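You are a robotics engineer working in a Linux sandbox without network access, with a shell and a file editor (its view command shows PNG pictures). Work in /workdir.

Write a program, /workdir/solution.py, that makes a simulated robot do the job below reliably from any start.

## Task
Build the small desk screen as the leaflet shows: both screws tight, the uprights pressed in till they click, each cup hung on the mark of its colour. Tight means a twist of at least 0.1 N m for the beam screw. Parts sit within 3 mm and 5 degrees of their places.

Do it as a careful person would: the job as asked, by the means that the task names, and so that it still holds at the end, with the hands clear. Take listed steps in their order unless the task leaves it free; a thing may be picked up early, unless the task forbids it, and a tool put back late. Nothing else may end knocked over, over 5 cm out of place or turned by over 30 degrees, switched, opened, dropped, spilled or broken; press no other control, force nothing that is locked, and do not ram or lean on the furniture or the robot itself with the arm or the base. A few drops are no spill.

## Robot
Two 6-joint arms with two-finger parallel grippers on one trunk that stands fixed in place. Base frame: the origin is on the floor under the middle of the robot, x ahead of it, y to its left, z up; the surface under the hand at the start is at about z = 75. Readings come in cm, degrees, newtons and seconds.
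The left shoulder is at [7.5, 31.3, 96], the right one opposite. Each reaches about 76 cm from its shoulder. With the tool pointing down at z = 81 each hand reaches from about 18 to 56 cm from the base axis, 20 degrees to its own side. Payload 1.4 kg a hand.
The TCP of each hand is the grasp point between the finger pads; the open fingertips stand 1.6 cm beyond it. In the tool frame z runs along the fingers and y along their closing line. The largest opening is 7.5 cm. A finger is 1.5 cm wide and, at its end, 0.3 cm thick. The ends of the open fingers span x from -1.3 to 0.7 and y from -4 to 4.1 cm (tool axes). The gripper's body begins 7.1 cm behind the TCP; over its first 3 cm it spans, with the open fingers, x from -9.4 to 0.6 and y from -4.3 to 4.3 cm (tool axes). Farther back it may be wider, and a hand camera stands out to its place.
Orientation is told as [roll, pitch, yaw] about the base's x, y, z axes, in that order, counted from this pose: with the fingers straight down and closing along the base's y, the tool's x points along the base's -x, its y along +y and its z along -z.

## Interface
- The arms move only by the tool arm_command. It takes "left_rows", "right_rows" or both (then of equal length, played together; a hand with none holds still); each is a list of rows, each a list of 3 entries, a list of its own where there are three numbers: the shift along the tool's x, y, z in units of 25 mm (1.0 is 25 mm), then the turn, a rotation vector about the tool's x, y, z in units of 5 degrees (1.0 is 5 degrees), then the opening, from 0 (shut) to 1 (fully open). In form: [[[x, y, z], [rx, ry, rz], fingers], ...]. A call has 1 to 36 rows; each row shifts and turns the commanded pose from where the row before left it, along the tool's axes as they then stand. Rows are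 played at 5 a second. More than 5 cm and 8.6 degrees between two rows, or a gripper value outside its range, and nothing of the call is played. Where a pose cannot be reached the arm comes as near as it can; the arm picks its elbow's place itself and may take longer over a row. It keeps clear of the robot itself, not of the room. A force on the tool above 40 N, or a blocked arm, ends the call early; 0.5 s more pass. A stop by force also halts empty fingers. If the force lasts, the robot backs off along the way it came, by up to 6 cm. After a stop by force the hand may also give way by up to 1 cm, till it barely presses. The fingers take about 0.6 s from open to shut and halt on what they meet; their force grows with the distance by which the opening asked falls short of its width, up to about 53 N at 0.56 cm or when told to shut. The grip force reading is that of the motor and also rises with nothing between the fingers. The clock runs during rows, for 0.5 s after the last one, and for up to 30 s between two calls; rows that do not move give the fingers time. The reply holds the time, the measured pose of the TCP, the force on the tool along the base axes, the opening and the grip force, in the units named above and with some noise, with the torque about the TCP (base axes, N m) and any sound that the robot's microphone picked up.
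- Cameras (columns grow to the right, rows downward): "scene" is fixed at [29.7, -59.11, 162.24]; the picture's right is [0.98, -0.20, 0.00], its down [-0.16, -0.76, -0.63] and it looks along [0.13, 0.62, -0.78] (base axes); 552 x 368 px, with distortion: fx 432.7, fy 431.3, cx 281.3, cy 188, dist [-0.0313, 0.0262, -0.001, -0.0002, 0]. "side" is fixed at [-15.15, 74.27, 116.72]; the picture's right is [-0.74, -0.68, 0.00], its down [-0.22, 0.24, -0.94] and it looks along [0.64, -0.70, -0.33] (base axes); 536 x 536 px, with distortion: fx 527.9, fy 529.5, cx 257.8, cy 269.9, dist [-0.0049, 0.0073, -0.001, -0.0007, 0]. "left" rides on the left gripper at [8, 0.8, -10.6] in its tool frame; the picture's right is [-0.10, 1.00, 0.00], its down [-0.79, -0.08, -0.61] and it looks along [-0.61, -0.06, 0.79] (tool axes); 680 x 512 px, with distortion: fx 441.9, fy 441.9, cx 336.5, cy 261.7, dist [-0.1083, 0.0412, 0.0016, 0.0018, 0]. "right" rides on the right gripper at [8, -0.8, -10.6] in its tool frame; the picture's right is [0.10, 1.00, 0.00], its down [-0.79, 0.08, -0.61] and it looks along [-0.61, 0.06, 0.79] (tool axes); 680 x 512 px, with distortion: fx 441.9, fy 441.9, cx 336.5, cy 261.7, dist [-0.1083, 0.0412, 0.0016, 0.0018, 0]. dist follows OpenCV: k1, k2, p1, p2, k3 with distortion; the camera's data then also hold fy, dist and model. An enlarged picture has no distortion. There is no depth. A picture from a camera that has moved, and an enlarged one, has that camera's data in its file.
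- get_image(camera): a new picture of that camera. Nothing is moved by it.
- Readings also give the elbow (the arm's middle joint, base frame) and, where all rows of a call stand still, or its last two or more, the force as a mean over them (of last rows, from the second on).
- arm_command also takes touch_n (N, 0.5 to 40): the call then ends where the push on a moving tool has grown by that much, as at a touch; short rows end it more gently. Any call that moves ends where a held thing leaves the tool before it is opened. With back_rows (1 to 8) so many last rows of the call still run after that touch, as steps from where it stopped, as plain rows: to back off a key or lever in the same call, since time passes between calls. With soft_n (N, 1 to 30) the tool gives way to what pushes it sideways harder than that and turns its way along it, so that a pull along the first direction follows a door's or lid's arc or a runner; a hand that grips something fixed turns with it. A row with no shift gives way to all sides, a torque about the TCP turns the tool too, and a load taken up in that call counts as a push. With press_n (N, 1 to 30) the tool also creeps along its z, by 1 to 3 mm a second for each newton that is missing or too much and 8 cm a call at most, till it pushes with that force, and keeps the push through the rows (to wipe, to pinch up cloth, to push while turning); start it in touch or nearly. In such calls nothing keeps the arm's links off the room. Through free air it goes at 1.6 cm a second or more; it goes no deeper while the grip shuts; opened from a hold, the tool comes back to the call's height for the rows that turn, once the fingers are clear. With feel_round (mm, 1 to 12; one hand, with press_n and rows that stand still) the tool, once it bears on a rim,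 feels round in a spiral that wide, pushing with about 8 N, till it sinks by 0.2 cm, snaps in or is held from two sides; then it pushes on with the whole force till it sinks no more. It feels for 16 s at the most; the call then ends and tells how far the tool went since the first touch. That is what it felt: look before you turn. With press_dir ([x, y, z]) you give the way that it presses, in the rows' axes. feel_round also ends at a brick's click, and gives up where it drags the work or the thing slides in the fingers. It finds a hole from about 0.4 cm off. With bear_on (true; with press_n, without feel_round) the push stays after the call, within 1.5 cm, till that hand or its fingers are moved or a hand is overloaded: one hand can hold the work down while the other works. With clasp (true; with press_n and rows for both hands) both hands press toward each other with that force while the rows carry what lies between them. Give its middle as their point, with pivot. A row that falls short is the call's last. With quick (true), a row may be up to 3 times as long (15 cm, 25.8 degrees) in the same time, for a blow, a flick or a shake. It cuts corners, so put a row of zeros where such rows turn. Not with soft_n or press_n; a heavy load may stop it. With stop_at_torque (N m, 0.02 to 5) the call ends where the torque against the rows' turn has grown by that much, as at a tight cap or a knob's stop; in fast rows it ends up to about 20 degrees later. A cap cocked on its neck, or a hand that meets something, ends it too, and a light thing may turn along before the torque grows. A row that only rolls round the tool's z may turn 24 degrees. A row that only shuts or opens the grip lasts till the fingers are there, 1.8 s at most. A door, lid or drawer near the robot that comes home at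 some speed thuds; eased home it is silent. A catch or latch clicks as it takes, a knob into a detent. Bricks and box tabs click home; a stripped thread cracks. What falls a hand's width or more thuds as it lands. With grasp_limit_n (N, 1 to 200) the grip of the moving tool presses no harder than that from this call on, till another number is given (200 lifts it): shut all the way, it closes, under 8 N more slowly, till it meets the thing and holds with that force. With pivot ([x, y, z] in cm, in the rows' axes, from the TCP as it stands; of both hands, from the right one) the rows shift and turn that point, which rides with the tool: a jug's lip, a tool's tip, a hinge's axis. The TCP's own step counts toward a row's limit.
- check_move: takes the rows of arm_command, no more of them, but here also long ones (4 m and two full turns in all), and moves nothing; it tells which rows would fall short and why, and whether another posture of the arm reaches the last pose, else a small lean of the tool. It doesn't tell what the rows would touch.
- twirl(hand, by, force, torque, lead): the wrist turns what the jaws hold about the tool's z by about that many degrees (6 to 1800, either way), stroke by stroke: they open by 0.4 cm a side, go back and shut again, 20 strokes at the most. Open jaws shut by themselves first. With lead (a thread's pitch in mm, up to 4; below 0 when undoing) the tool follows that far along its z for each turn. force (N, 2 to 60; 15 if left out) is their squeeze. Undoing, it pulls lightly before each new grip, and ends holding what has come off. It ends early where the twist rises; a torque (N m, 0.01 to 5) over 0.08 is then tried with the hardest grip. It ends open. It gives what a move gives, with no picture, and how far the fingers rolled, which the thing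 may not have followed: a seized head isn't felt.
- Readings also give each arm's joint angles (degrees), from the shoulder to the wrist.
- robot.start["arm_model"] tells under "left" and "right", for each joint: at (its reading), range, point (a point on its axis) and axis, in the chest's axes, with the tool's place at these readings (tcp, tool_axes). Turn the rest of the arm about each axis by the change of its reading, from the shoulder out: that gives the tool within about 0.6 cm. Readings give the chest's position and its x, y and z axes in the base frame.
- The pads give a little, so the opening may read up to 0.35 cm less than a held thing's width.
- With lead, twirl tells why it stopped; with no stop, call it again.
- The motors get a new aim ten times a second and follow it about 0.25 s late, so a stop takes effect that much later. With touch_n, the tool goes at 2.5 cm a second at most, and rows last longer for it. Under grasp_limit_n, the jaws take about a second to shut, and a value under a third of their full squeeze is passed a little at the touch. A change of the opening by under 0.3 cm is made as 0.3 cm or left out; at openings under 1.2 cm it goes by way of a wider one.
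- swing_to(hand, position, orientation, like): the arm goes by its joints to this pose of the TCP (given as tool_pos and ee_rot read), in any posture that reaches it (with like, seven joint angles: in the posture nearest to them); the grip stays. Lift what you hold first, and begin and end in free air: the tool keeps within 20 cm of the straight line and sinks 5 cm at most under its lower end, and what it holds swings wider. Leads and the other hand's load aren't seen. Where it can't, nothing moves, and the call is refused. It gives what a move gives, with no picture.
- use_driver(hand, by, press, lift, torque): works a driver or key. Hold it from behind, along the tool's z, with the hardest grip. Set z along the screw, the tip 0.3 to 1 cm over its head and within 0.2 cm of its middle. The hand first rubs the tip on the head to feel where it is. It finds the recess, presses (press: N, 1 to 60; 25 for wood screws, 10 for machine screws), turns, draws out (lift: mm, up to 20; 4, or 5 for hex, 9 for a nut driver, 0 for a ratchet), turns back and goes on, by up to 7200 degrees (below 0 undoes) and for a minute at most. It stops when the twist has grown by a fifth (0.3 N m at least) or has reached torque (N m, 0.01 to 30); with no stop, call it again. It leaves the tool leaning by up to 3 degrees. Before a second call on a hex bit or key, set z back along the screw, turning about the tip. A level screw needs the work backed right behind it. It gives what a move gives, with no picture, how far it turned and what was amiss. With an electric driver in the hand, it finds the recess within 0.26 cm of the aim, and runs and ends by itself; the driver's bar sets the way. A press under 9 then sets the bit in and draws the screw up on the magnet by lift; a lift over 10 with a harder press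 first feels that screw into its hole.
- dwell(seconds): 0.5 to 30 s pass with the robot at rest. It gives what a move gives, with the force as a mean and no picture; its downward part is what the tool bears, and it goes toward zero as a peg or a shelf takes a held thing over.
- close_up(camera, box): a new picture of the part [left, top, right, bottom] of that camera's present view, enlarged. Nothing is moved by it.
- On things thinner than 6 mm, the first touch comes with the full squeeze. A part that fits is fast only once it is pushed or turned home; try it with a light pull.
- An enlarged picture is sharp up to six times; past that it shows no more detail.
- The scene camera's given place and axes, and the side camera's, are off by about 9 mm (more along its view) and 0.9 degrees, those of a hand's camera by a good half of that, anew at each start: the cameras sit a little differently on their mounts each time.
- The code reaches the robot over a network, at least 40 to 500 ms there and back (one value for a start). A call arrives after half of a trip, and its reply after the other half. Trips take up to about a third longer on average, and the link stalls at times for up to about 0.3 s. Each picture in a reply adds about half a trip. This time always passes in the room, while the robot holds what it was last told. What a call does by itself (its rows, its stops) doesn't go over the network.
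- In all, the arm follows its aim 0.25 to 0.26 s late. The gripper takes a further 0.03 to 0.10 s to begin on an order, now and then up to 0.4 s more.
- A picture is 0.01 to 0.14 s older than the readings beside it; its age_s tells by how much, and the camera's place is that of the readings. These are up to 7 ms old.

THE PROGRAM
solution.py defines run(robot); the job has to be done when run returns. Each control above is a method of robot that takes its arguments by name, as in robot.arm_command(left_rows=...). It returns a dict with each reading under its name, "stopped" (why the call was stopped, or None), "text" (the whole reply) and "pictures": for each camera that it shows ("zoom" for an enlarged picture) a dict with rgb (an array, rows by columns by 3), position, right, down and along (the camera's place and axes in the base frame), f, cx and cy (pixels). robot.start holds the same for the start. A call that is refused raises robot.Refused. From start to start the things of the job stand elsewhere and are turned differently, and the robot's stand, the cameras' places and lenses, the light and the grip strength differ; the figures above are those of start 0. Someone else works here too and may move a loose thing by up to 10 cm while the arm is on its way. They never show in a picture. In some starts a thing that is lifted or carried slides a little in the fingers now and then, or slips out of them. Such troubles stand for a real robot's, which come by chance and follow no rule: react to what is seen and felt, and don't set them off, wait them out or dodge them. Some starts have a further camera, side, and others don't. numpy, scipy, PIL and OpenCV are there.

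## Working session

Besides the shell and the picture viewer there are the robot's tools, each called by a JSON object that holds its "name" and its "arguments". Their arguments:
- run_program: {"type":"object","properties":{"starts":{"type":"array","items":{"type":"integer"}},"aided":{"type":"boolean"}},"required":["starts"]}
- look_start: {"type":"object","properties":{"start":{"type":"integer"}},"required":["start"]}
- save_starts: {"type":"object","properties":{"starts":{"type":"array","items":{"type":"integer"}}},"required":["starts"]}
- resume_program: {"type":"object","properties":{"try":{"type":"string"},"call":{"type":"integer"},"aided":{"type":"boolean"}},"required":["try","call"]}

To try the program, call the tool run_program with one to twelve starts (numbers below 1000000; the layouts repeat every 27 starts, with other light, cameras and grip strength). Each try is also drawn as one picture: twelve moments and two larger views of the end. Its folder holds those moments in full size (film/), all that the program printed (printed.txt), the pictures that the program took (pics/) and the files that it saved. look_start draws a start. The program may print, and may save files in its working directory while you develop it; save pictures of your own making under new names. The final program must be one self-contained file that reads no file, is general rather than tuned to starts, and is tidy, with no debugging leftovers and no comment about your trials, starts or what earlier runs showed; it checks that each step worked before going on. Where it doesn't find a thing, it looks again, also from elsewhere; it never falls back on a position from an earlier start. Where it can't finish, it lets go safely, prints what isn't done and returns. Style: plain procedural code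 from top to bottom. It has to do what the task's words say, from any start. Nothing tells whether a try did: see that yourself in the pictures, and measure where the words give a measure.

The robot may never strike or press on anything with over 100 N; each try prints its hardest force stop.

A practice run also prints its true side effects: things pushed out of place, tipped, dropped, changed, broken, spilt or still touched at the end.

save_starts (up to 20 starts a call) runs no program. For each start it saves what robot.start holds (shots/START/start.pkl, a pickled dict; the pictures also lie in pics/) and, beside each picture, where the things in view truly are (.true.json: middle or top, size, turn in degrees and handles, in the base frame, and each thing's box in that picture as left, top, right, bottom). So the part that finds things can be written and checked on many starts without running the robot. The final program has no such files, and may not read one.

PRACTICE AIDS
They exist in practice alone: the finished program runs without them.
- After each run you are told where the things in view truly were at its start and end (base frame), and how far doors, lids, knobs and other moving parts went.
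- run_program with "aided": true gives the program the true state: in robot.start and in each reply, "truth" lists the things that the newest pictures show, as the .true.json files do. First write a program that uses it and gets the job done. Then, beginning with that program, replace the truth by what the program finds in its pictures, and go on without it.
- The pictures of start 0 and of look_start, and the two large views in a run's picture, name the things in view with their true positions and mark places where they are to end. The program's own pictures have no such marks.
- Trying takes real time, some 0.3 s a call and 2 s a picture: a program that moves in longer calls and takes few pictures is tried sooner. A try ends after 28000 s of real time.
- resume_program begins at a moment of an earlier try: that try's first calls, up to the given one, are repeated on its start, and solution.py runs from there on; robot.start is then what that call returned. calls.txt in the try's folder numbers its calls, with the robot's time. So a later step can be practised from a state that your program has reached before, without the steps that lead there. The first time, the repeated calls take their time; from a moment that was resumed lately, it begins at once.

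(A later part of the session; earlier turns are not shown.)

```bash
cd /workdir/dev; cat move.py plan.py look.py
```

```text
from find import *
# ---------------------------------------------------------------- driving the soft joints
# A joint moves only once its aim leads it by more than its friction. Long moves carry that lead
# along; the last millimetres are made by short pulses, after which the aim returns to rest.

FRICTION = np.array([0.4, 1.1, 0.9, 0.7, 0.6, 0.6])
REST_LEAD = np.array([0, -0.15, -0.15, 0, 0, 0])
STIFFNESS = 100 * np.radians([80, 80, 80, 16, 16, 16])
PULSE_FLOOR = np.array([1.0, 1.7, 1.5, 1.0, 1.1, 1.1])
PULSE_GAIN = np.array([0.35, 0.35, 0.65, 0.33, 0.4, 0.4])
JOINT_SETS = [[3, 4, 5], [0, 3, 4, 5], [1, 3, 4, 5], [0, 1, 3, 4, 5], [0, 1, 2, 3, 4, 5]]
SHOULDER, ELBOW = np.eye(6)[1:3]
OPEN = 7.5
WEIGHT = {"beam": 3.0, "rail": 1.2, "cup": 0.5, "slat": 0.6}


def begin_driving(robot):
    for hand in HANDS:
        ARM[hand].update(grip=OPEN, held=0, dropped=False, threshold=np.array([PULSE_FLOOR] * 2))
        take_aim(robot, hand)


def take_readings(reply):
    for hand in HANDS:
        arm_has_moved(hand, read_joints(reply, hand))
        ARM[hand]["width"] = reply[hand + "_opening"]
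    return reply


def force_lead(hand, read, force, point):
    """The lead of the aim that makes a point of the tool (in the tool's axes) push with this force."""
    frames = link_frames(hand, read)
    return force @ joint_rates(frames, shift(*apply(frames[6], point)))[:3] * np.degrees(1) / STIFFNESS


def rest_aim(hand, read):
    """The aim under which the arm, with its load, stays at these readings."""
    name = held_by(hand)
    load = force_lead(hand, read, WEIGHT.get(kind_of(name), 0) * Z, PLACE[name][:3, 3]) if name else 0
    return read + REST_LEAD + load


def take_aim(robot, hand):
    """In free air, set the aim anew after a call that has left it unknown."""
    aim = np.clip(rest_aim(hand, ARM[hand]["read"]), LOWEST + 1, HIGHEST - 1)
    T = link_frames(hand, aim)[6]
    R = T[:3, :3] @ DOWN
    angles = np.degrees([np.arctan2(R[2, 1], R[2, 2]), -np.arcsin(R[2, 0]), np.arctan2(R[1, 0], R[0, 0])])
    try:
        take_readings(robot.swing_to(hand=hand, position=T[:3, 3].tolist(), orientation=angles.tolist()))
        ARM[hand].update(aim=aim, lost=False)
    except robot.Refused:
        trace("REFUSED swing", hand, aim)  #dbg
        ARM[hand].update(aim=ARM[hand].get("aim", aim), lost=False)


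def play(robot, hand, aims, **options):
    """Send the arm through a list of aims, one row each, or more where a row would be too long."""
    arm, rows, ends = ARM[hand], [], []
    for aim in np.clip(aims, LOWEST - 1, HIGHEST + 1):
        last = ends[-1] if ends else arm["aim"]
        step = gap(link_frames(hand, last)[6], link_frames(hand, aim)[6])
        pieces = 1 + int(max(np.linalg.norm(step[:3]) / 4.5, np.linalg.norm(step[3:]) / 8))
        frames = link_frames(hand, np.linspace(last, aim, pieces + 1))[6]
        for before, after, end in zip(frames, frames[1:], np.linspace(last, aim, pieces + 1)[1:]):
            step = gap(before, after)
            rows.append([(step[:3] / 2.5).tolist(), (step[3:] / 5).tolist(), arm["grip"] / OPEN])
            ends.append(end)
    for first in range(0, len(rows), 36):
        reply = take_readings(robot.arm_command(**{hand + "_rows": rows[first:first + 36]}, **options))
        arm["aim"] = ends[first:first + 36][-1]
        if reply["stopped"]:
            trace("STOPPED", hand, reply["stopped"])  #dbg
            arm["aim"] = rest_aim(hand, arm["read"])
            arm["dropped"] |= "left the tool" in reply["stopped"]
            break
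    arm["lost"] |= bool(reply["stopped"])
    return reply


def set_grip(robot, hand, width, **options):
    ARM[hand]["grip"] = float(np.clip(width, 0, OPEN))
    return play(robot, hand, [ARM[hand]["aim"]] * 2, **options)


def track(robot, hand, reads, push=0 * Z):
    """Move through a list of joint readings, a row each, pushing with a force on the way."""
    arm, reads = ARM[hand], np.array(reads)
    ahead = np.gradient(np.vstack([arm["read"], reads]), axis=0)[1:] if len(reads) > 1 else reads - arm["read"]
    heading = np.clip(ahead * len(reads) / 0.25, -1, 1)
    aims = [rest_aim(hand, read) + FRICTION * sign + force_lead(hand, read, push, 0 * Z) for read, sign in zip(reads, heading)]
    first = aims[0] - reads[0] + arm["read"]
    for read in reads[:-1]:
        arm_has_moved(hand, read)
    reply = play(robot, hand, [first] + aims + [aims[-1], aims[-1] if push.any() else rest_aim(hand, reads[-1])])
    trace("  track", hand, len(reads), "miss", arm["read"] - reads[-1], *([held_by(hand), force_lead(hand, arm["read"], Z, PLACE[held_by(hand)][:3, 3])] if held_by(hand) else []))  #dbg
    return reply


def relax(robot, hand):
    return play(robot, hand, np.linspace(ARM[hand]["aim"], rest_aim(hand, ARM[hand]["read"]), 4)[1:])


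def straight_way(hand, start, goal, count):
    move = gap(start, goal)
    return reading_for(hand, np.array([start @ nudge(move * part) for part in np.linspace(0, 1, count + 1)[1:]]))


def glide(robot, hand, goal, stride=0.8, push=0 * Z):
    """Move the tool along a straight line, by about stride cm a row."""
    move = gap(where(hand), goal)
    count = 2 + int(max(np.linalg.norm(move[:3]), np.linalg.norm(move[3:]) / 3) / stride)
    return track(robot, hand, straight_way(hand, where(hand), goal, count)[0], push)


def pulse(robot, hand, wanted):
    """Tap the joints on by small angles, and learn from the outcome how hard each has to be tapped."""
    arm = ARM[hand]
    before, sign = arm["read"], np.sign(wanted) * (abs(wanted) > 0.012)
    size = np.minimum(abs(wanted + arm["play"] + sign * PLAY), 0.45)
    slot = (sign > 0).astype(int), np.arange(6)
    rest, tap = rest_aim(hand, before), sign * (arm["threshold"][slot] + size / PULSE_GAIN)
    play(robot, hand, [rest + tap * (1 - ELBOW), rest] + [rest, rest + tap * ELBOW, rest] * bool(tap @ ELBOW))
    short = np.clip(size - sign * (arm["read"] - before), -0.15, 0.1) * abs(sign)
    arm["threshold"][slot] = np.clip(arm["threshold"][slot] + 0.5 * short / PULSE_GAIN, 0.5 * PULSE_FLOOR, 1.7 * PULSE_FLOOR)
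    trace("    pulse", hand, sign * size, "got", arm["read"] - before, "thr", arm["threshold"][slot] / PULSE_FLOOR)  #dbg


def settle(robot, hand, goal, tip, room, tries=10):
    """Pulse until the frame tip, which rides on the tool, is at goal; room is the miss allowed along and about its axes.

    The wrist's joints answer a pulse best, so the others are used only where it can't do without them.
    """
    for attempt in range(tries + 1):
        frames = arm_frames(hand)
        miss = gap(frames[6] @ tip, goal) / room
        trace("   settle", hand, miss * room)  #dbg
        if np.linalg.norm(miss) < 1.2 or attempt == tries:
            return np.linalg.norm(miss) < 2
        for joints in JOINT_SETS:
            rates, wanted = joint_rates(frames, frames[6] @ tip)[:, joints] / np.array(room)[:, None], np.zeros(6)
            wanted[joints] = np.linalg.solve(rates.T @ rates + 0.5 * np.eye(len(joints)), rates.T @ miss)
            if np.linalg.norm(miss - rates @ wanted[joints]) < 0.9:
                break
        pulse(robot, hand, wanted)
from move import *
# ---------------------------------------------------------------- keeping clear

FIXTURES = {}
HOME = np.array([0, 0, 105, 65, 0, 0])


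def outer_points(name):
    """Points on a thing's edges, about a centimetre apart."""
    points = SHAPES[name]["edges"][:, :3]
    return points[np.unique((points / 1.2).round(), axis=0, return_index=True)[1]]


def thing_distance(points, T, solids):
    """Distance of each point from a group of solids; far points get their distance from the box round it."""
    local = apply(inverse(T), points)
    low, high = np.min([solid[0] for solid in solids], 0), np.max([solid[1] for solid in solids], 0)
    distance = solid_distance(local, low, high, ())
    near = distance < 4
    distance[near] = np.min([solid_distance(local[near], *solid) for solid in solids], 0)
    return distance


def sphere_distance(points, centres, radii):
    flat = points.reshape(-1, 3)
    squares = (flat * flat).sum(1)[:, None] - 2 * flat @ centres.T + (centres * centres).sum(1)
    return (np.sqrt(np.maximum(squares, 0)) - radii).min(1).reshape(points.shape[:-1])


def surroundings(hand, skip=()):
    """What a hand has to keep clear of, as (pose, solids)."""
    groups = [(np.eye(4), [solid]) for key, solid in FURNITURE.items() if key not in skip]
    groups += [group for key, group in FIXTURES.items() if key not in skip]
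    return groups + [(where(name), SHAPES[name]["solids"]) for name in PLACE if name not in skip and not (hand and CARRIER[name] == hand)]


def clearance(hand, reads, width, groups, load=None, others=None):
    """For each set of readings, how near the arm and its load (points in the tool's axes) come to anything."""
    frames = arm_frames(hand, reads)
    points, radii = body_spheres(frames, width)
    nearest = np.full(len(reads), 99.0)
    if load is not None:
        load = load @ frames[6][:, :3, :3].transpose(0, 2, 1) + frames[6][:, None, :3, 3]
        nearest = (np.linalg.norm(load[:, ::3, None] - points[:, None, -11:], axis=-1) - radii[-11:]).min((1, 2))
        points, radii = np.concatenate([points, load], 1), np.r_[radii, np.zeros(load.shape[1])]
    other = OTHER[hand]
    for read in [ARM[other]["read"]] if others is None else others:
        centres, sizes = body_spheres(arm_frames(other, read), ARM[other]["width"])
        nearest = np.minimum(nearest, (sphere_distance(points, centres[::2], sizes[::2] + 1) - radii).min(1))
    for T, solids in groups:
        nearest = np.minimum(nearest, (thing_distance(points, T, solids) - radii).min(1))
    return nearest


def load_points(hand):
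    name = held_by(hand)
    return apply(PLACE[name], outer_points(name)) if name else None


def joint_distance(a, b):
    return np.linalg.norm((a - b) * [0.8, 0.7, 0.6, 0.45, 0.45, 0.45], axis=-1)


def find_way(hand, goal, margin):
    """Corners of a path in joint space that keeps a margin from everything, save near its two ends."""
    start, groups, load = ARM[hand]["read"], surroundings(hand), load_points(hand)
    width = max(ARM[hand]["width"], ARM[hand]["grip"])
    ends = clearance(hand, np.array([start, goal]), width, groups, load) - 0.2

    def free(reads):
        needed = np.minimum(ends[0] + 0.12 * joint_distance(reads, start), ends[1] + 0.12 * joint_distance(reads, goal))
        return clearance(hand, reads, width, groups, load) >= np.minimum(needed, margin)

    def passable(a, b):
        reads = np.linspace(a, b, 3 + int(joint_distance(a, b) / 1.5))
        return free(reads[2::4]).all() and free(reads).all()

    if passable(start, goal):
        return [start, goal]
    for spread in (12, 25, 40):
        along = np.clip(RANDOM.uniform(-0.3, 1.3, (250, 1)), 0, 1)
        nodes = start + along * (goal - start) + RANDOM.normal(size=(250, 6)) * RANDOM.uniform(0.3, 1, (250, 1)) * spread
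        nodes = np.clip(nodes, LOWEST + [4, 4, 25, 4, 4, 4], HIGHEST - 4)
        nodes = np.vstack([start, goal, nodes[free(nodes)][:80]])
        cost, passed = joint_distance(nodes[:, None], nodes[None]) + 3, set()
        for _ in range(120):
            lengths, before = dijkstra(cost, indices=0, return_predecessors=True)
            if np.isinf(lengths[1]):
                break
            way = [1]
            while way[0]:
                way.insert(0, before[way[0]])
            for a, b in zip(way, way[1:]):
                if (a, b) not in passed and not passable(nodes[a], nodes[b]):
                    cost[a, b] = cost[b, a] = np.inf
                    break
                passed.add((a, b))
            else:
                return nodes[way]
    return None


def travel(robot, hand, goal):
    """Go through free air to these joint readings; tells whether the arm got there."""
    if ARM[hand]["lost"]:
        take_aim(robot, hand)
    corners = next((way for way in (find_way(hand, goal, margin) for margin in (2.5, 1.4)) if way is not None), None)
    trace("  travel", hand, goal, "corners", None if corners is None else len(corners))  #dbg
    if corners is None:
        return False
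    reads = []
    for a, b in zip(corners, corners[1:]):
        part = np.linspace(0, 1, 4 + int(joint_distance(a, b) / (2.2 if held_by(hand) else 3.2)))[1:, None]
        reads += list(a + (b - a) * (part - 0.8 * np.sin(2 * np.pi * part) / (2 * np.pi)))
    arrived = not track(robot, hand, reads)["stopped"]
    take_aim(robot, hand)
    return arrived
from plan import *
# ---------------------------------------------------------------- looking


def take_view(robot, hand):
    for arm in HANDS:
        loosen((arm, "slack"), np.full(6, 0.025))
    return make_view(robot.get_image(camera=hand)["pictures"][hand])


def take_close_views(robot, hand, view, spots):
    """Enlarged pictures round spots, each a point of the room and a radius."""
    views = []
    for point, radius in spots:
        point = apply(inverse(camera_pose(hand)), [point])
        half = np.clip(radius * view["f"][0] / max(point[0, 2], 1), 45, 200) * view["size"] / view["size"][1]
        if in_picture(view, point)[0] and half[1] < 200:
            middle = np.clip(project(view, point)[0], half, view["size"] - half)
            corners = np.r_[middle - half, middle + half].round().astype(int).tolist()
            views.append(make_view(robot.close_up(camera=hand, box=corners)["pictures"]["zoom"]))
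    return views


def look(robot, hand, names, spots=()):
    """Take pictures with one hand and follow these things in them; tells the share of each that was seen."""
    view = take_view(robot, hand)
    views = [view] + take_close_views(robot, hand, view, spots)
    shares = {name: follow(hand, views, name, 0.5, grip_slip(name, 0.6, 5) if CARRIER[name] in HANDS else None) for name in names}
    show(hand, views)  #dbg
    return shares


def viewpoint(hand, points, distances, steepness, others=None, across=None, skip=(), margin=3.5):
    """Joint readings from which the hand's camera sees the points well, or None.

    The camera looks down at about the given steepness, across a given direction if one is given,
    and the arm keeps clear of the other one at each of the readings others.
    """
    count, middle = 6000, np.mean(points, 0)
    azimuth, rise = RANDOM.uniform(-np.pi, np.pi, count), np.radians(np.clip(RANDOM.normal(steepness, 15, count), 8, 88))
    sight = np.c_[np.cos(azimuth) * np.cos(rise), np.sin(azimuth) * np.cos(rise), -np.sin(rise)]
    distance = RANDOM.uniform(*distances, count)
    right = unit(np.cross(sight, Z))
    cameras = np.zeros((count, 4, 4)) + np.eye(4)
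    aside = Rotation.from_euler("zyx", RANDOM.normal((0, 0, -17), (30, 14, 6), (count, 3)), degrees=True).as_matrix()
    cameras[:, :3, :3] = np.stack([right, np.cross(sight, right), sight], -1) @ aside
    cameras[:, :3, 3] = middle - sight * distance[:, None]
    reads, room = reading_for(hand, cameras @ inverse(ARM[hand]["mount"]))
    local = (np.array(points) - cameras[:, None, :3, 3]) @ cameras[:, :3, :3]
    u, v = abs(local[..., 0]) / np.maximum(local[..., 2], 1), local[..., 1] / np.maximum(local[..., 2], 1)
    framed = ((u < 0.7) & (abs(v) < 0.54) & ((v < -0.16) | (u > 0.22 + 0.8 * v + ARM[hand]["width"] / 26))).mean(1)
    merit = 3 * framed - distance / 30 - abs(np.degrees(rise) - steepness) / 50
    merit -= (joint_distance(reads, ARM[hand]["read"]) + joint_distance(reads, HOME)) / 150
    if across is not None:
        merit += abs(np.cross(unit(sight * [1, 1, 0]), unit(across * [1, 1, 0]))[:, 2])
    order = [k for k in np.argsort(-merit) if room[k] > 5][:250]
    if not order:
        return None
    clear = clearance(hand, reads[order], ARM[hand]["width"], surroundings(hand), load_points(hand), others) > margin
    other = OTHER[hand]
    solids = body_solids(arm_frames(other, None if others is None else others[0]), ARM[other]["width"], True)
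    solids += [(where(name),) + solid for name in PLACE if name not in skip for solid in SHAPES[name]["solids"]]
    order = np.array(order)[clear][:30]
    for k in order:
        merit[k] -= 3 * hidden(local[k], [(inverse(cameras[k]) @ solid[0],) + solid[1:] for solid in solids]).mean()
    trace("  viewpoint", hand, middle, clear.sum(), *([] if not len(order) else [cameras[max(order, key=merit.__getitem__)][:3, 3], merit[order].max(), framed[max(order, key=merit.__getitem__)]]))  #dbg
    return reads[max(order, key=merit.__getitem__)] if len(order) else None
```

```bash
cd /workdir/dev; cat survey.py grasp.py
```

```text
from look import *
# ---------------------------------------------------------------- looking for things

LAID_OUT = ["foot", "beam", "rail", *CUPS, *SLATS[::-1], *SPACERS, "group"]
ZONES = [("left", 58, 5), ("right", 38, -14), ("left", 60, 33), ("right", 52, -20), ("left", 35, 30)]
TUMBLES = {"spacer": [(X, 0), (X, 90)], "screw": [(X, 83)], "upright": [(X, 90), (Y, 90)], "slat": [(X, 90), (X, 0)],
           "beam": [(X, 0), (X, 90)], "rail": [(X, 0), (X, 90), (X, -90), (X, 180)], "cup": [(X, 0), (X, 90), (Y, 90), (Y, -90)]}


def lying_ways(name):
    """The ways in which a part can come to lie on the bare table."""
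    turns = [spin(*tumble) for tumble in TUMBLES.get(kind_of(name), [(X, 0)])]
    edges = SHAPES[name]["edges"]
    return [shift(z=TABLE - (apply(T, edges[:, :3])[:, 2] - edges[:, 12] * edges[:, 6:9].any(1)).min()) @ T for T in turns]


def search_from(robot, hand, points, distances, wanted, across=None):
    """Look at these points of the table, follow the known things there and search for the wanted ones."""
    goal = viewpoint(hand, points, distances, 55, across=across, margin=2.2)
    if goal is None or not travel(robot, hand, goal):
        return
    view = take_view(robot, hand)
    for name in list(PLACE):
        follow(hand, [view], name, 0.65)
    shades = colour_shades(hand, view)
    for name, ways in wanted.items():
        if name not in PLACE:
            discover(hand, view, shades, name, ways)
    show(hand, [view])  #dbg


def zone_points(x, y, depth=9, width=21):
    return [(x + a * depth, y + b * width, TABLE + 2) for a, b in product((-1, 0, 1), repeat=2)]


def nearer_hand(point):
    hand = "left" if point[1] > 0 else "right"
    return OTHER[hand] if held_by(hand) else hand


def seek(robot, wanted, zones, rounds=3):
    """Search the zones for things, given with the ways they may lie, and look closer at whatever was only glimpsed."""
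    GLIMPSES.clear()
    for number, (hand, points) in enumerate(rounds * zones):
        if all(name in PLACE for name in wanted):
            break
        search_from(robot, hand, points, (30, 60), wanted, None if number < len(zones) else RANDOM.normal(size=3))
        for name in list(wanted) * ((number + 1) % len(zones) == 0):
            for _, place in sorted(GLIMPSES.pop(name, []), key=lambda glimpse: -glimpse[0])[:2]:
                if name not in PLACE:
                    points = apply(place, 1.15 * outer_points(name))
                    search_from(robot, nearer_hand(place[:3, 3]), points[RANDOM.integers(len(points), size=24)], (22, 55), wanted)
    return all(name in PLACE for name in wanted)


def ungroup(base, riders):
    """Tell a thing and the parts that ride on it apart."""
    believe(base, "group", np.eye(4), np.zeros(6))
    attach(base, None)
    forget("group")
    for name, place in riders.items():
        believe(name, base, place, [0.05, 0.05, 0.03, 1, 1, 2] if base == "block" else [0.04, 0.04, 0.04, 0.3, 0.3, 0.3])


def table_zones():
    return [(hand, zone_points(x, y)) for hand, x, y in ZONES]


def survey(robot):
    """Find all the parts, keeping above whatever may stand on the table."""
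    FIXTURES["unseen"] = (np.eye(4), [box((24, -55, TABLE), (80, 60, 93))])
    for hand in HANDS:
        set_grip(robot, hand, 5)
        follow_fingers(hand, take_view(robot, hand))
        set_grip(robot, hand, 0.5)
    SHAPES["group"] = group_shape("block", FITTINGS)
    if not seek(robot, {name: [shift(z=TABLE + 0.6 * (name in SLATS))] for name in LAID_OUT}, table_zones()):
        return False
    ungroup("block", {name: shift(*offset) for name, offset in FITTINGS.items()})
    FIXTURES["rest"] = (sorted(map(where, SLATS), key=lambda T: T[0, 3])[1], REST)
    del FIXTURES["unseen"]
    return True


def find_again(robot, name):
    """Search for a thing that is no longer where it was, together with what rides on it; first near that place."""
    last = where(name)
    riders = {other: PLACE[other] for other in PLACE if CARRIER[other] == name}
    ways = [shift(z=last[2, 3])] * (CARRIER[name] is None and tilt_of(last) < 8)
    ways += [way for way in lying_ways(name) if not ways or name != "foot" and abs(way - ways[0]).max() > 0.2]
    top = max(apply(where(other), outer_points(other))[:, 2].max() for other in [name, *riders])
    points = apply(last, outer_points(name))
    low, high = points.min(0) - 10, points.max(0) + 10
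    FIXTURES["unseen"] = (np.eye(4), [box(low, (*high[:2], top if CARRIER[name] is None else TABLE + 7))])
    for other in [*riders, name]:
        forget(other)
    target = "group" if riders else name
    if riders:
        SHAPES["group"] = group_shape(name, {other: place[:3, 3] for other, place in riders.items()})
    near = zone_points(*last[:2, 3], *(high - low)[:2] / 3)
    zones = [(hand, near) for hand in (nearer_hand(last[:3, 3]), nearer_hand(last[:3, 3] + 20 * Y))]
    trace("FIND AGAIN", name, last[:3, 3])  #dbg
    for hand in HANDS:
        set_grip(robot, hand, 0.5)
    found = seek(robot, {target: ways}, zones[:1], 2) or seek(robot, {target: ways}, zones[1:] + table_zones(), 2)
    if found and riders:
        ungroup(name, riders)
    del FIXTURES["unseen"]
    trace("FOUND", name, found, *([where(name)[:3, 3], tilt_of(where(name)), against_truth()] if found else []))  #dbg
    return found
from survey import *
# ---------------------------------------------------------------- choosing how to hold a part

WORKABLE = 1.0


def grasp_pose(point, heading, lean):
    """The tool at a point of a part, closing across the heading and leaning so that the fingers point along it."""
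    return shift(*point) @ spin(Z, heading) @ spin(Y, -lean) @ pose(DOWN)


def tip_depth(lean):
    """How far the lowest corner of the fingers lies below the TCP."""
    return 1.65 * np.cos(np.radians(lean)) + 0.72 * abs(np.sin(np.radians(lean)))


def grasps_of(name):
    """Ways to hold a part, each as the tool's pose on it, the width between the fingers and how much it is disliked."""
    kind, ways = kind_of(name), []
    if kind == "foot":
        for heading, lean in product(range(0, 360, 10), range(0, 51, 5)):
            ways.append((grasp_pose((STUD, 0, tip_depth(lean) + 1.3), heading, lean) @ shift(0.3), 1.2, lean / 20))
    if kind == "spacer":
        for heading, lean, back in product(range(0, 360, 10), range(0, 56, 5), (0, 0.6)):
            point = turn(Z, heading) @ (-back - 0.8 * np.sin(np.radians(lean)), 0, tip_depth(lean) + 0.4 + lean / 60)
            ways.append((grasp_pose(point, heading, lean), 5.2, lean / 12 + 4 * back))
    if kind == "screw":
        for heading, lean in product(range(0, 360, 10), (0, 8, 16)):
            point = turn(Z, heading) @ (-1.5 * np.sin(np.radians(lean)), 0, 1.65 * np.cos(np.radians(lean)) - 0.1)
            ways.append((grasp_pose(point, heading, lean), 1.1, lean / 3))
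    if kind == "upright":
        for heading, lean, height in product((0, 180), range(-20, 61, 10), (7, 8.5, 10, 12)):
            ways.append((grasp_pose((0, 0, height), heading, lean), 2.05, abs(lean) / 20 + height / 5))
    if kind in ("beam", "rail", "slat"):
        width, spare, far = {"beam": (4.0, 0.35, 2), "rail": (2.2, 0.25, 6), "slat": (1.2, 0.8, 6)}[kind]
        for heading, lean, along in product((0, 180), range(-30, 41, 5), range(-far, far + 1, 2)):
            ways.append((grasp_pose((along, 0, tip_depth(lean) + spare), heading, lean), width, abs(lean) / 15 + 3 * abs(along) / far))
    if kind == "cup":
        half, length, top = CUPS[name]
        for heading, lean, depth in product((0, 180), range(-50, 51, 10), (0.3, 1.3)):
            ways.append((grasp_pose((0, -HOOK / 2, top - 0.4 - depth), heading + 90, lean), 2 * half, abs(lean) / 20))
            ways.append((grasp_pose((0, 0.14 - length, top - 0.4 - depth), heading, lean), 0.28, 1 + abs(lean) / 20))
    return np.array([way[0] for way in ways]), np.array([way[1] for way in ways]), np.array([way[2] for way in ways])


def likenesses(name):
    """The turns of a part that leave it looking the same."""
    period = SHAPES[name]["period"] or 10
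    return np.array([spin(Z, angle) for angle in range(0, 360, period)])


def opening_for(width):
    return min(OPEN, width + 1.4 + width / 12)


def joint_merit(hand, tools, rise):
    """The joint readings at each of many tool poses, and how good the room of the joints is there and higher up."""
    reads, room = reading_for(hand, tools)
    room = np.minimum(room, reading_for(hand, shift(z=rise) @ tools)[1] + 2)
    return reads, np.minimum(room, 16) / 2 - 4 * np.maximum(5 - room, 0)


def tool_merit(hand, tools, widths, groups, rise):
    """How good each of many tool poses is, for the joints and for the distance from things."""
    reads, merit = joint_merit(hand, tools, rise)
    widths = np.broadcast_to(widths, merit.shape)
    for width in np.unique(widths[merit > -20]):
        these = (merit > -20) & (widths == width)
        merit[these] += 20 * np.minimum(clearance(hand, reads[these], opening_for(width), groups, others=[]) - 0.05, 0)
    return merit


def choose_grasp(hand, name, goals, rise, skip=()):
    """The best way for a hand to take a part that is to end at one of the goals."""
    tools, widths, dislike = grasps_of(name)
    first = tool_merit(hand, where(name) @ tools, widths, surroundings(hand, skip), 4)
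    good = np.argsort(dislike - first)[:max(12, 600 // len(goals))]
    second = tool_merit(hand, goals[:, None] @ tools[good], widths[good], surroundings(hand, [name, *skip]), rise)
    worst = np.minimum(first[good], second)
    merit = worst + 0.2 * (first[good] + second) - dislike[good] - 10 * (worst < WORKABLE)
    goal, way = np.unravel_index(merit.argmax(), merit.shape)
    trace("  grasp", hand, name, "merit", merit.max(), first[good[way]], second[goal, way], "at", tools[good[way]][:3, 3], "lean", tilt_of(tools[good[way]] @ pose(DOWN)), widths[good[way]])  #dbg
    return {"hand": hand, "tool": tools[good[way]], "width": widths[good[way]], "goal": goals[goal],
            "merit": merit.max(), "workable": worst[goal, way] >= WORKABLE}


def best_grasp(name, goals, rise):
    return max((choose_grasp(hand, name, goals, rise) for hand in HANDS), key=lambda grasp: grasp["merit"])


def free_places(name, ways, swept):
    """Places on the table where a part may be put down, out of the swept spheres, and how much each is disliked."""
    here, points = where(name), outer_points(name)
    places = np.c_[RANDOM.uniform((23, -50), (60, 55), (4000, 2)), RANDOM.normal(size=4000) * RANDOM.choice([12, 90], 4000)]
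    poses = np.array(ways)[RANDOM.integers(len(ways), size=4000)]
    poses = flat_poses(places + [0, 0, yaw_of(here)]) @ poses
    points = points[RANDOM.permutation(len(points))[:70]] @ poses[:, :3, :3].swapaxes(1, 2) + poses[:, None, :3, 3]
    groups = surroundings(None, [name, "table"])
    nearest = np.min([thing_distance(points, *group).min(-1) for group in groups], 0)
    if swept:
        nearest = np.minimum(nearest, sphere_distance(points[:, ::2], swept[0][::5], swept[1][::5]).min(1) - 1)
    cost = np.hypot(*(places[:, :2] - here[:2, 3]).T) / 12 + np.maximum(5 - nearest, 0) + np.maximum(23 - points[..., 0].min(1), 0)
    free = (nearest > 1.8) & (points[..., 0].min(1) > 20.5) & (points[..., 1].min(1) > -58)
    return poses[free], cost[free]


def handy_grasps(hand, name, place, groups, rise):
    """A few good grasps of a part at this place, as tool poses and widths."""
    tools, widths, dislike = grasps_of(name)
    merit = tool_merit(hand, place @ tools, widths, groups, rise)
    good = np.flatnonzero(merit > WORKABLE + 1)
    good = good[np.argsort(dislike[good] - merit[good] + RANDOM.normal(size=len(good)))[:30]]
    return tools[good], widths[good]


def choose_stopover(name, ways, seat, rise, swept=None, skip=()):
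    """A place on the table to which a part can be brought now, and from which it can later go to its seat."""
    poses, cost = free_places(name, ways, swept)
    poses, cost = poses[np.argsort(cost)[:500]], np.sort(cost)[:500]
    turned = likenesses(name)[::9 if name in SPACERS + SCREWS else 1]
    legs = [[(hand, *handy_grasps(hand, name, where(name), surroundings(hand), 4)) for hand in HANDS],
            [(hand, *handy_grasps(hand, name, seat, surroundings(hand, [name, *skip]), rise)) for hand in HANDS]]
    legs = [[(hand, np.vstack(turned[:, None] @ tools), np.tile(widths, len(turned))) for hand, tools, widths in leg if len(tools)] for leg in legs]
    if not len(poses) or not all(legs):
        return None
    merit = np.min([np.max([joint_merit(hand, poses[:, None] @ tools, 4)[1].max(1) for hand, tools, _ in leg], 0) for leg in legs], 0)
    best = np.argsort(cost - merit)[:25]
    merit = np.min([np.max([tool_merit(hand, poses[best, None] @ tools, widths, surroundings(hand, [name]), 4).max(1)
                            for hand, tools, widths in leg], 0) for leg in legs], 0)
    choice = np.argmax(merit - cost[best] - 10 * (merit < WORKABLE))
    trace("  stopover", name, poses[best[choice]][:3, 3], yaw_of(poses[best[choice]]), "merit", merit[choice], "cost", cost[best[choice]], len(poses))  #dbg
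    return poses[best[choice]] if merit[choice] >= WORKABLE else None


def way_out(hand, tool, width, groups):
    """A pose some way up and back from this one that is clear of things, with a clear line between the two."""
    ends = [shift(z=up) @ tool @ shift(z=-back) for up, back in product((0, 2, 4, 6, 8), (0, 2, 4, 6, 8)) if up + back > 3]
    ways = [straight_way(hand, tool, end, 8) for end in ends]
    clear = clearance(hand, np.vstack([reads for reads, _ in ways]), width, groups, others=[]).reshape(len(ends), 8)
    room = np.array([room.min() for _, room in ways])
    length = np.array([np.linalg.norm(gap(tool, end)[:3]) for end in ends])
    return ends[np.argmax(8 * np.minimum(clear.min(1), 0.3) + np.minimum(clear[:, -1], 2) + np.minimum(room, 6) / 2 - length / 8)]
```

```bash
cd /workdir/dev; cat handle.py haul.py
```

```text
from grasp import *
# ---------------------------------------------------------------- taking and setting down

GENTLE = {"slat": 30, "cup": 25}
PINCH_ROOM = np.array([0.2, 0.12, 0.12, 2, 2, 2])


def neighbours(name, count=3):
    """The things nearest to this one, which steady the camera's pose in a picture of it."""
    others = sorted((other for other in PLACE if other != name), key=lambda other: np.linalg.norm(gap(where(name), where(other))[:3]))
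    return others[:count]


def go_home(robot, hand):
    home = HOME + [35 * SIDE[hand], 0, 0, 0, 0, 0]
    return joint_distance(ARM[hand]["read"], home) < 3 or travel(robot, hand, home)


def tool_for(name, place):
    """The pose of the tool at which the part that it holds is at this place in the room."""
    return place @ inverse(PLACE[name])


def small_spot(name):
    return [(where(name)[:3, 3], 2.5)] if name in SCREWS else []


def is_there(robot, hand, name):
    """Look whether a thing is still where it was, and learn its place more exactly."""
    view = take_view(robot, hand)
    views = [view] + take_close_views(robot, hand, view, small_spot(name))
    for other in neighbours(name):
        follow(hand, views, other, 0.65)
    loosen(name, [0.05, 0.05, 0.02, 2 if name in SLATS else 0.2, 0.1, 0.3])
    share = follow(hand, views, name, 0.55, None if CARRIER[name] else flat_slip(name, 0.8, 4))
    show(hand, views)  #dbg
    trace("  is there", name, share)  #dbg
    return share > 0


def draw_back(robot, hand):
    glide(robot, hand, way_out(hand, where(hand), ARM[hand]["width"], surroundings(hand)), 0.6)


def inspect(robot, name):
    """Look at a thing from up to two good viewpoints; tells whether it is there."""
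    points = apply(where(name), 1.15 * outer_points(name))
    for across in (None, RANDOM.normal(size=3)):
        hand = nearer_hand(points.mean(0))
        goal = viewpoint(hand, points[RANDOM.integers(len(points), size=24)], (20, 55), 50, across=across, skip=[name])
        if goal is not None and travel(robot, hand, goal) and is_there(robot, hand, name):
            return True
    return False


def relocate(robot, name):
    """Make sure where a thing is that was not seen in its place; tells whether it is known again."""
    for thing in (CARRIER[name], name):
        if thing and not inspect(robot, thing):
            return find_again(robot, thing)
    return True


def reach_for(robot, name, grasp):
    """Bring the open fingers round a thing; tells whether that went as planned."""
    hand, tool, opening = grasp["hand"], grasp["tool"], opening_for(grasp["width"])
    go_home(robot, OTHER[hand])
    before = where(name)
    above = gap(before @ tool, way_out(hand, before @ tool, opening, surroundings(hand)))
    ARM[hand]["grip"] = opening
    if not travel(robot, hand, reading_for(hand, before @ tool @ nudge(above))[0]):
        return False
    for part in (1, 0.3):
        if part < 1 or np.linalg.norm(gap(where(hand), where(name) @ tool @ nudge(above))[:3]) > 1.5:
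            glide(robot, hand, where(name) @ tool @ nudge(above * part))
        if not is_there(robot, hand, name):
            glide(robot, hand, where(name) @ tool @ nudge(above))
            relocate(robot, name)
            return False
    glide(robot, hand, shift(z=0.15) @ where(name) @ tool, 0.5)
    settle(robot, hand, where(name) @ tool, np.eye(4), PINCH_ROOM * (0.4 if name in SCREWS else 1))
    return True


def let_go(robot, hand, name, carrier):
    """Open the fingers and draw the hand away."""
    relax(robot, hand)
    if CARRIER[name] == hand:
        attach(name, carrier)
    set_grip(robot, hand, opening_for(ARM[hand]["held"]), grasp_limit_n=200)
    draw_back(robot, hand)


def grip(robot, name, grasp):
    """Shut the fingers on a thing; tells whether they stopped at its width."""
    hand = grasp["hand"]
    set_grip(robot, hand, 0, grasp_limit_n=GENTLE.get(kind_of(name), 200))
    play(robot, hand, [ARM[hand]["aim"]] * 3)
    ARM[hand].update(held=grasp["width"], dropped=False)
    trace("  gripped", name, ARM[hand]["width"], grasp["width"], gap(where(name) @ grasp["tool"], where(hand)))  #dbg
    return abs(ARM[hand]["width"] - grasp["width"] + 0.15) < 0.5


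def still_held(robot, hand, name):
    """Check that a part is in the hand yet, and search for it if it has slipped out."""
    if not ARM[hand]["dropped"] and ARM[hand]["width"] > ARM[hand]["held"] - 0.7:
        return True
    trace("DROPPED", name, ARM[hand]["width"], where(name)[:3, 3], truth_list())  #dbg
    checkpoint("dropped_" + name)  #dbg
    take_aim(robot, hand)
    find_again(robot, name)
    return False


def take(robot, name, grasp, lift=4):
    """Pick a part up; tells whether it is in the hand."""
    hand = grasp["hand"]
    if not reach_for(robot, name, grasp):
        return False
    if not grip(robot, name, grasp):
        let_go(robot, hand, name, None)
        relocate(robot, name)
        return False
    attach(name, hand)
    loosen(name, [0.12, 0.12, 0.08, 3 if name in SLATS else 1.5, 1.5, 1.5])
    glide(robot, hand, shift(z=1.5) @ where(hand), 0.4)
    glide(robot, hand, shift(z=lift - 1.5) @ where(hand), 0.6)
    if not still_held(robot, hand, name):
        return False
    look(robot, hand, [name], small_spot(name))
    trace("  in hand", name, gap(inverse(grasp["tool"]), PLACE[name]), ARM[hand]["width"])  #dbg
    return True


def carry(robot, hand, name, place):
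    """Carry the part in the hand through free air to this place; tells whether it got there."""
    for _ in range(3):
        arrived = travel(robot, hand, reading_for(hand, tool_for(name, place))[0])
        if not still_held(robot, hand, name):
            return False
        COVER[SLOT[name], SLOT[name]] += grip_slip(name, 0.12, 1)
        if arrived:
            return True
    return False


def set_down(robot, hand, name, place):
    """Carry a part to a place on the table and leave it there."""
    if not carry(robot, hand, name, shift(z=3) @ place):
        return False
    look(robot, hand, [name])
    glide(robot, hand, tool_for(name, shift(z=-0.3) @ place), 0.4)
    let_go(robot, hand, name, None)
    loosen(name, [0.3, 0.3, 0.3, 2, 2, 2])
    suppose(name, None, place, np.where(np.tile(abs(place[2, :3]) > 0.9, 2), [0.01] * 3 + [90] * 3, [9] * 3 + [0.02] * 3))
    return is_there(robot, hand, name) or relocate(robot, name)


def put_aside(robot, hand):
    """Put down whatever the hand still holds, at the nearest free place that it reaches."""
    name = held_by(hand)
    if name:
        poses, cost = free_places(name, lying_ways(name), None)
        merit = tool_merit(hand, poses @ inverse(PLACE[name]), ARM[hand]["held"], surroundings(hand), 4) - cost
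        for choice in np.argsort(-merit)[:3]:
            if held_by(hand):
                set_down(robot, hand, name, poses[choice])


def move_part(robot, name, place):
    """Bring a part to another place on the table, if one was found."""
    grasp = place is not None and best_grasp(name, place @ likenesses(name), 4)
    return bool(grasp) and grasp["workable"] and take(robot, name, grasp) and set_down(robot, grasp["hand"], name, grasp["goal"])
from handle import *
# ---------------------------------------------------------------- bringing the foot within reach
# Pulled by one stud, the foot trails like a cart whose axle lies TRAIL behind that stud.

TRAIL = 18.0
SITE, SITE_ROOM = np.array([39.5, 1.0, -145.0]), np.array([2.5, 3.0, 14.0])
IN_THE_WAY = ["beam", "rail"] + list(CUPS)


def trailing_places(foot, tracks):
    """The foot's places (x, y, yaw) as its stud follows each of the tracks."""
    axle, places = apply(foot, (STUD - TRAIL, 0, 0))[:2], []
    for stud in np.moveaxis(tracks, -2, 0):
        along = unit(stud - axle)
        axle = stud - TRAIL * along
        places.append(np.concatenate([stud - STUD * along, np.degrees(np.arctan2(along[..., 1:], along[..., :1]))], -1))
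    return np.stack(places, -2)


def plan_haul(skip):
    """Places through which the foot can be pulled to the building site, clear of the things that stay."""
    foot = where("foot")
    start, part = stud_of(foot)[:2], np.linspace(0, 1, 25)[1:, None]
    ends = stud_of(flat_poses(SITE))[:2] + RANDOM.normal(size=(1500, 1, 2)) * 3.5
    bends = RANDOM.normal(size=(1500, 1, 2)) * np.linalg.norm(ends - start, axis=-1, keepdims=True) / 6
    places = trailing_places(foot, start + (ends - start) * part + 4 * part * (1 - part) * bends)
    cost = (((places[:, -1] - SITE) / SITE_ROOM) ** 2).sum(1) + (bends[:, 0] ** 2).sum(1) / 20
    places, cost = places[np.argsort(cost)[:200]], np.sort(cost)[:200]
    rim = [(x, y, 0.5) for x in np.linspace(-17, 17, 12) for y in (-5, 5)] + [(x, y, 0.5) for x in (-19, 19) for y in (-2, 2)]
    poses = shift(z=TABLE) @ flat_poses(places[:, 1::2])
    points = np.array(rim) @ poses[..., :3, :3].swapaxes(-1, -2) + poses[..., None, :3, 3]
    nearest = np.min([thing_distance(points, *group).min(-1) for group in surroundings("right", skip + ["foot", "table", "leaflet", "screwdriver"])], 0)
    cost += 3 * np.maximum(2.5 - nearest.min(1), 0) ** 2 + np.maximum(4 - nearest[:, -1], 0) ** 2
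    cost += np.maximum(21 - points[:, -1, :24, 0].min(1), 0) ** 2
    trace("  haul plan", places[cost.argmin(), -1], cost.min(), nearest[cost.argmin()].min())  #dbg
    return shift(z=TABLE) @ flat_poses(places[cost.argmin()])


def swept_space(poses, tool):
    """Spheres that the foot and the hand on its stud pass through."""
    centres, radii = body_spheres(arm_frames("right", reading_for("right", poses @ tool)[0]), 2)
    plate = np.vstack([apply(T, [(x, y, 1) for x in range(-18, 19, 3) for y in (-3, 3)]) for T in poses])
    low = centres[..., 2] - radii < TABLE + 12
    return np.vstack([plate, centres[low]]), np.r_[np.full(len(plate), 2.5), (radii + 0 * low)[low]]


def clear_the_way(robot):
    """Set aside the parts that lie where the foot has to pass."""
    poses = np.vstack([where("foot")[None], plan_haul(IN_THE_WAY)])
    swept = swept_space(poses, choose_grasp("right", "foot", poses[-1:], 0, IN_THE_WAY)["tool"])
    for name in 3 * IN_THE_WAY:
        if name in PLACE and sphere_distance(apply(where(name), outer_points(name)), *swept).min() < 1.2:
            move_part(robot, name, choose_stopover(name, lying_ways(name)[:1], poses[-1] @ SEATS[name], 3, swept, list(PLACE)))
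            for hand in HANDS:
                put_aside(robot, hand)
            checkpoint("parked_" + name)  #dbg


def stud_of(foot):
    return foot[..., :3, 3] + STUD * foot[..., :3, 0]


def trail_to(stud):
    """The foot's pose once its stud has been pulled straight to this point."""
    track = np.linspace(stud_of(where("foot")), stud, 5)[1:, :2]
    return shift(z=TABLE) @ flat_poses(trailing_places(where("foot"), track)[-1])


def drag_foot(robot, poses):
    """Pull the foot through these poses with the hand that grips its stud, pushing as hard as it takes."""
    tool, force = inverse(where("foot")) @ where("right"), 9.0
    for _ in range(10):
        stud = stud_of(where("foot"))
        ahead = np.linalg.norm(stud_of(poses) - stud, axis=1)
        if ahead[-1] < 1 or ahead.argmin() == len(poses) - 1 or ARM["right"]["width"] < 0.8:
            break
        goal = trail_to(stud_of(poses[np.flatnonzero(ahead < max(3.5, ahead.min() + 1)).max()]))
        heading = unit(stud_of(goal) - stud)
        glide(robot, "right", goal @ tool, 0.7, force * heading)
        reached = stud_of(where("right") @ inverse(tool))
        force = min(force + 1.5 * (stud_of(goal) - reached) @ heading, 22)
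        PLACE["foot"] = trail_to(reached)
        loosen_flat("foot", 0.8, 3)
        loosen(("right", "slack"), [0.2, 0.2, 0.2, 0.6, 0.6, 0.3])
        look(robot, "right", ["foot"])
        trace("  haul", where("foot")[:2, 3], yaw_of(where("foot")), "force", force, "slip", gap(where("foot") @ tool, where("right")), ARM["right"]["width"])  #dbg


def haul_foot(robot):
    """Pull the foot by its right stud, a stretch at a time, to where both hands can work on it."""
    for _ in range(10):
        poses = plan_haul([])
        lengths = np.linalg.norm(stud_of(poses) - stud_of(where("foot")), axis=1)
        if lengths[-1] < 2:
            return True
        poses = poses[lengths < 0.01 + lengths[-1] / np.ceil(lengths[-1] / 13)]
        grasp = choose_grasp("right", "foot", shift(-5) @ poses[-1:], 0)
        if reach_for(robot, "foot", grasp):
            if grip(robot, "foot", grasp):
                drag_foot(robot, poses)
            let_go(robot, "right", "foot", None)
            loosen_flat("foot", 0.5, 2)
            if not is_there(robot, "right", "foot"):
                relocate(robot, "foot")
        if "foot" not in PLACE:
            break
    return False
```

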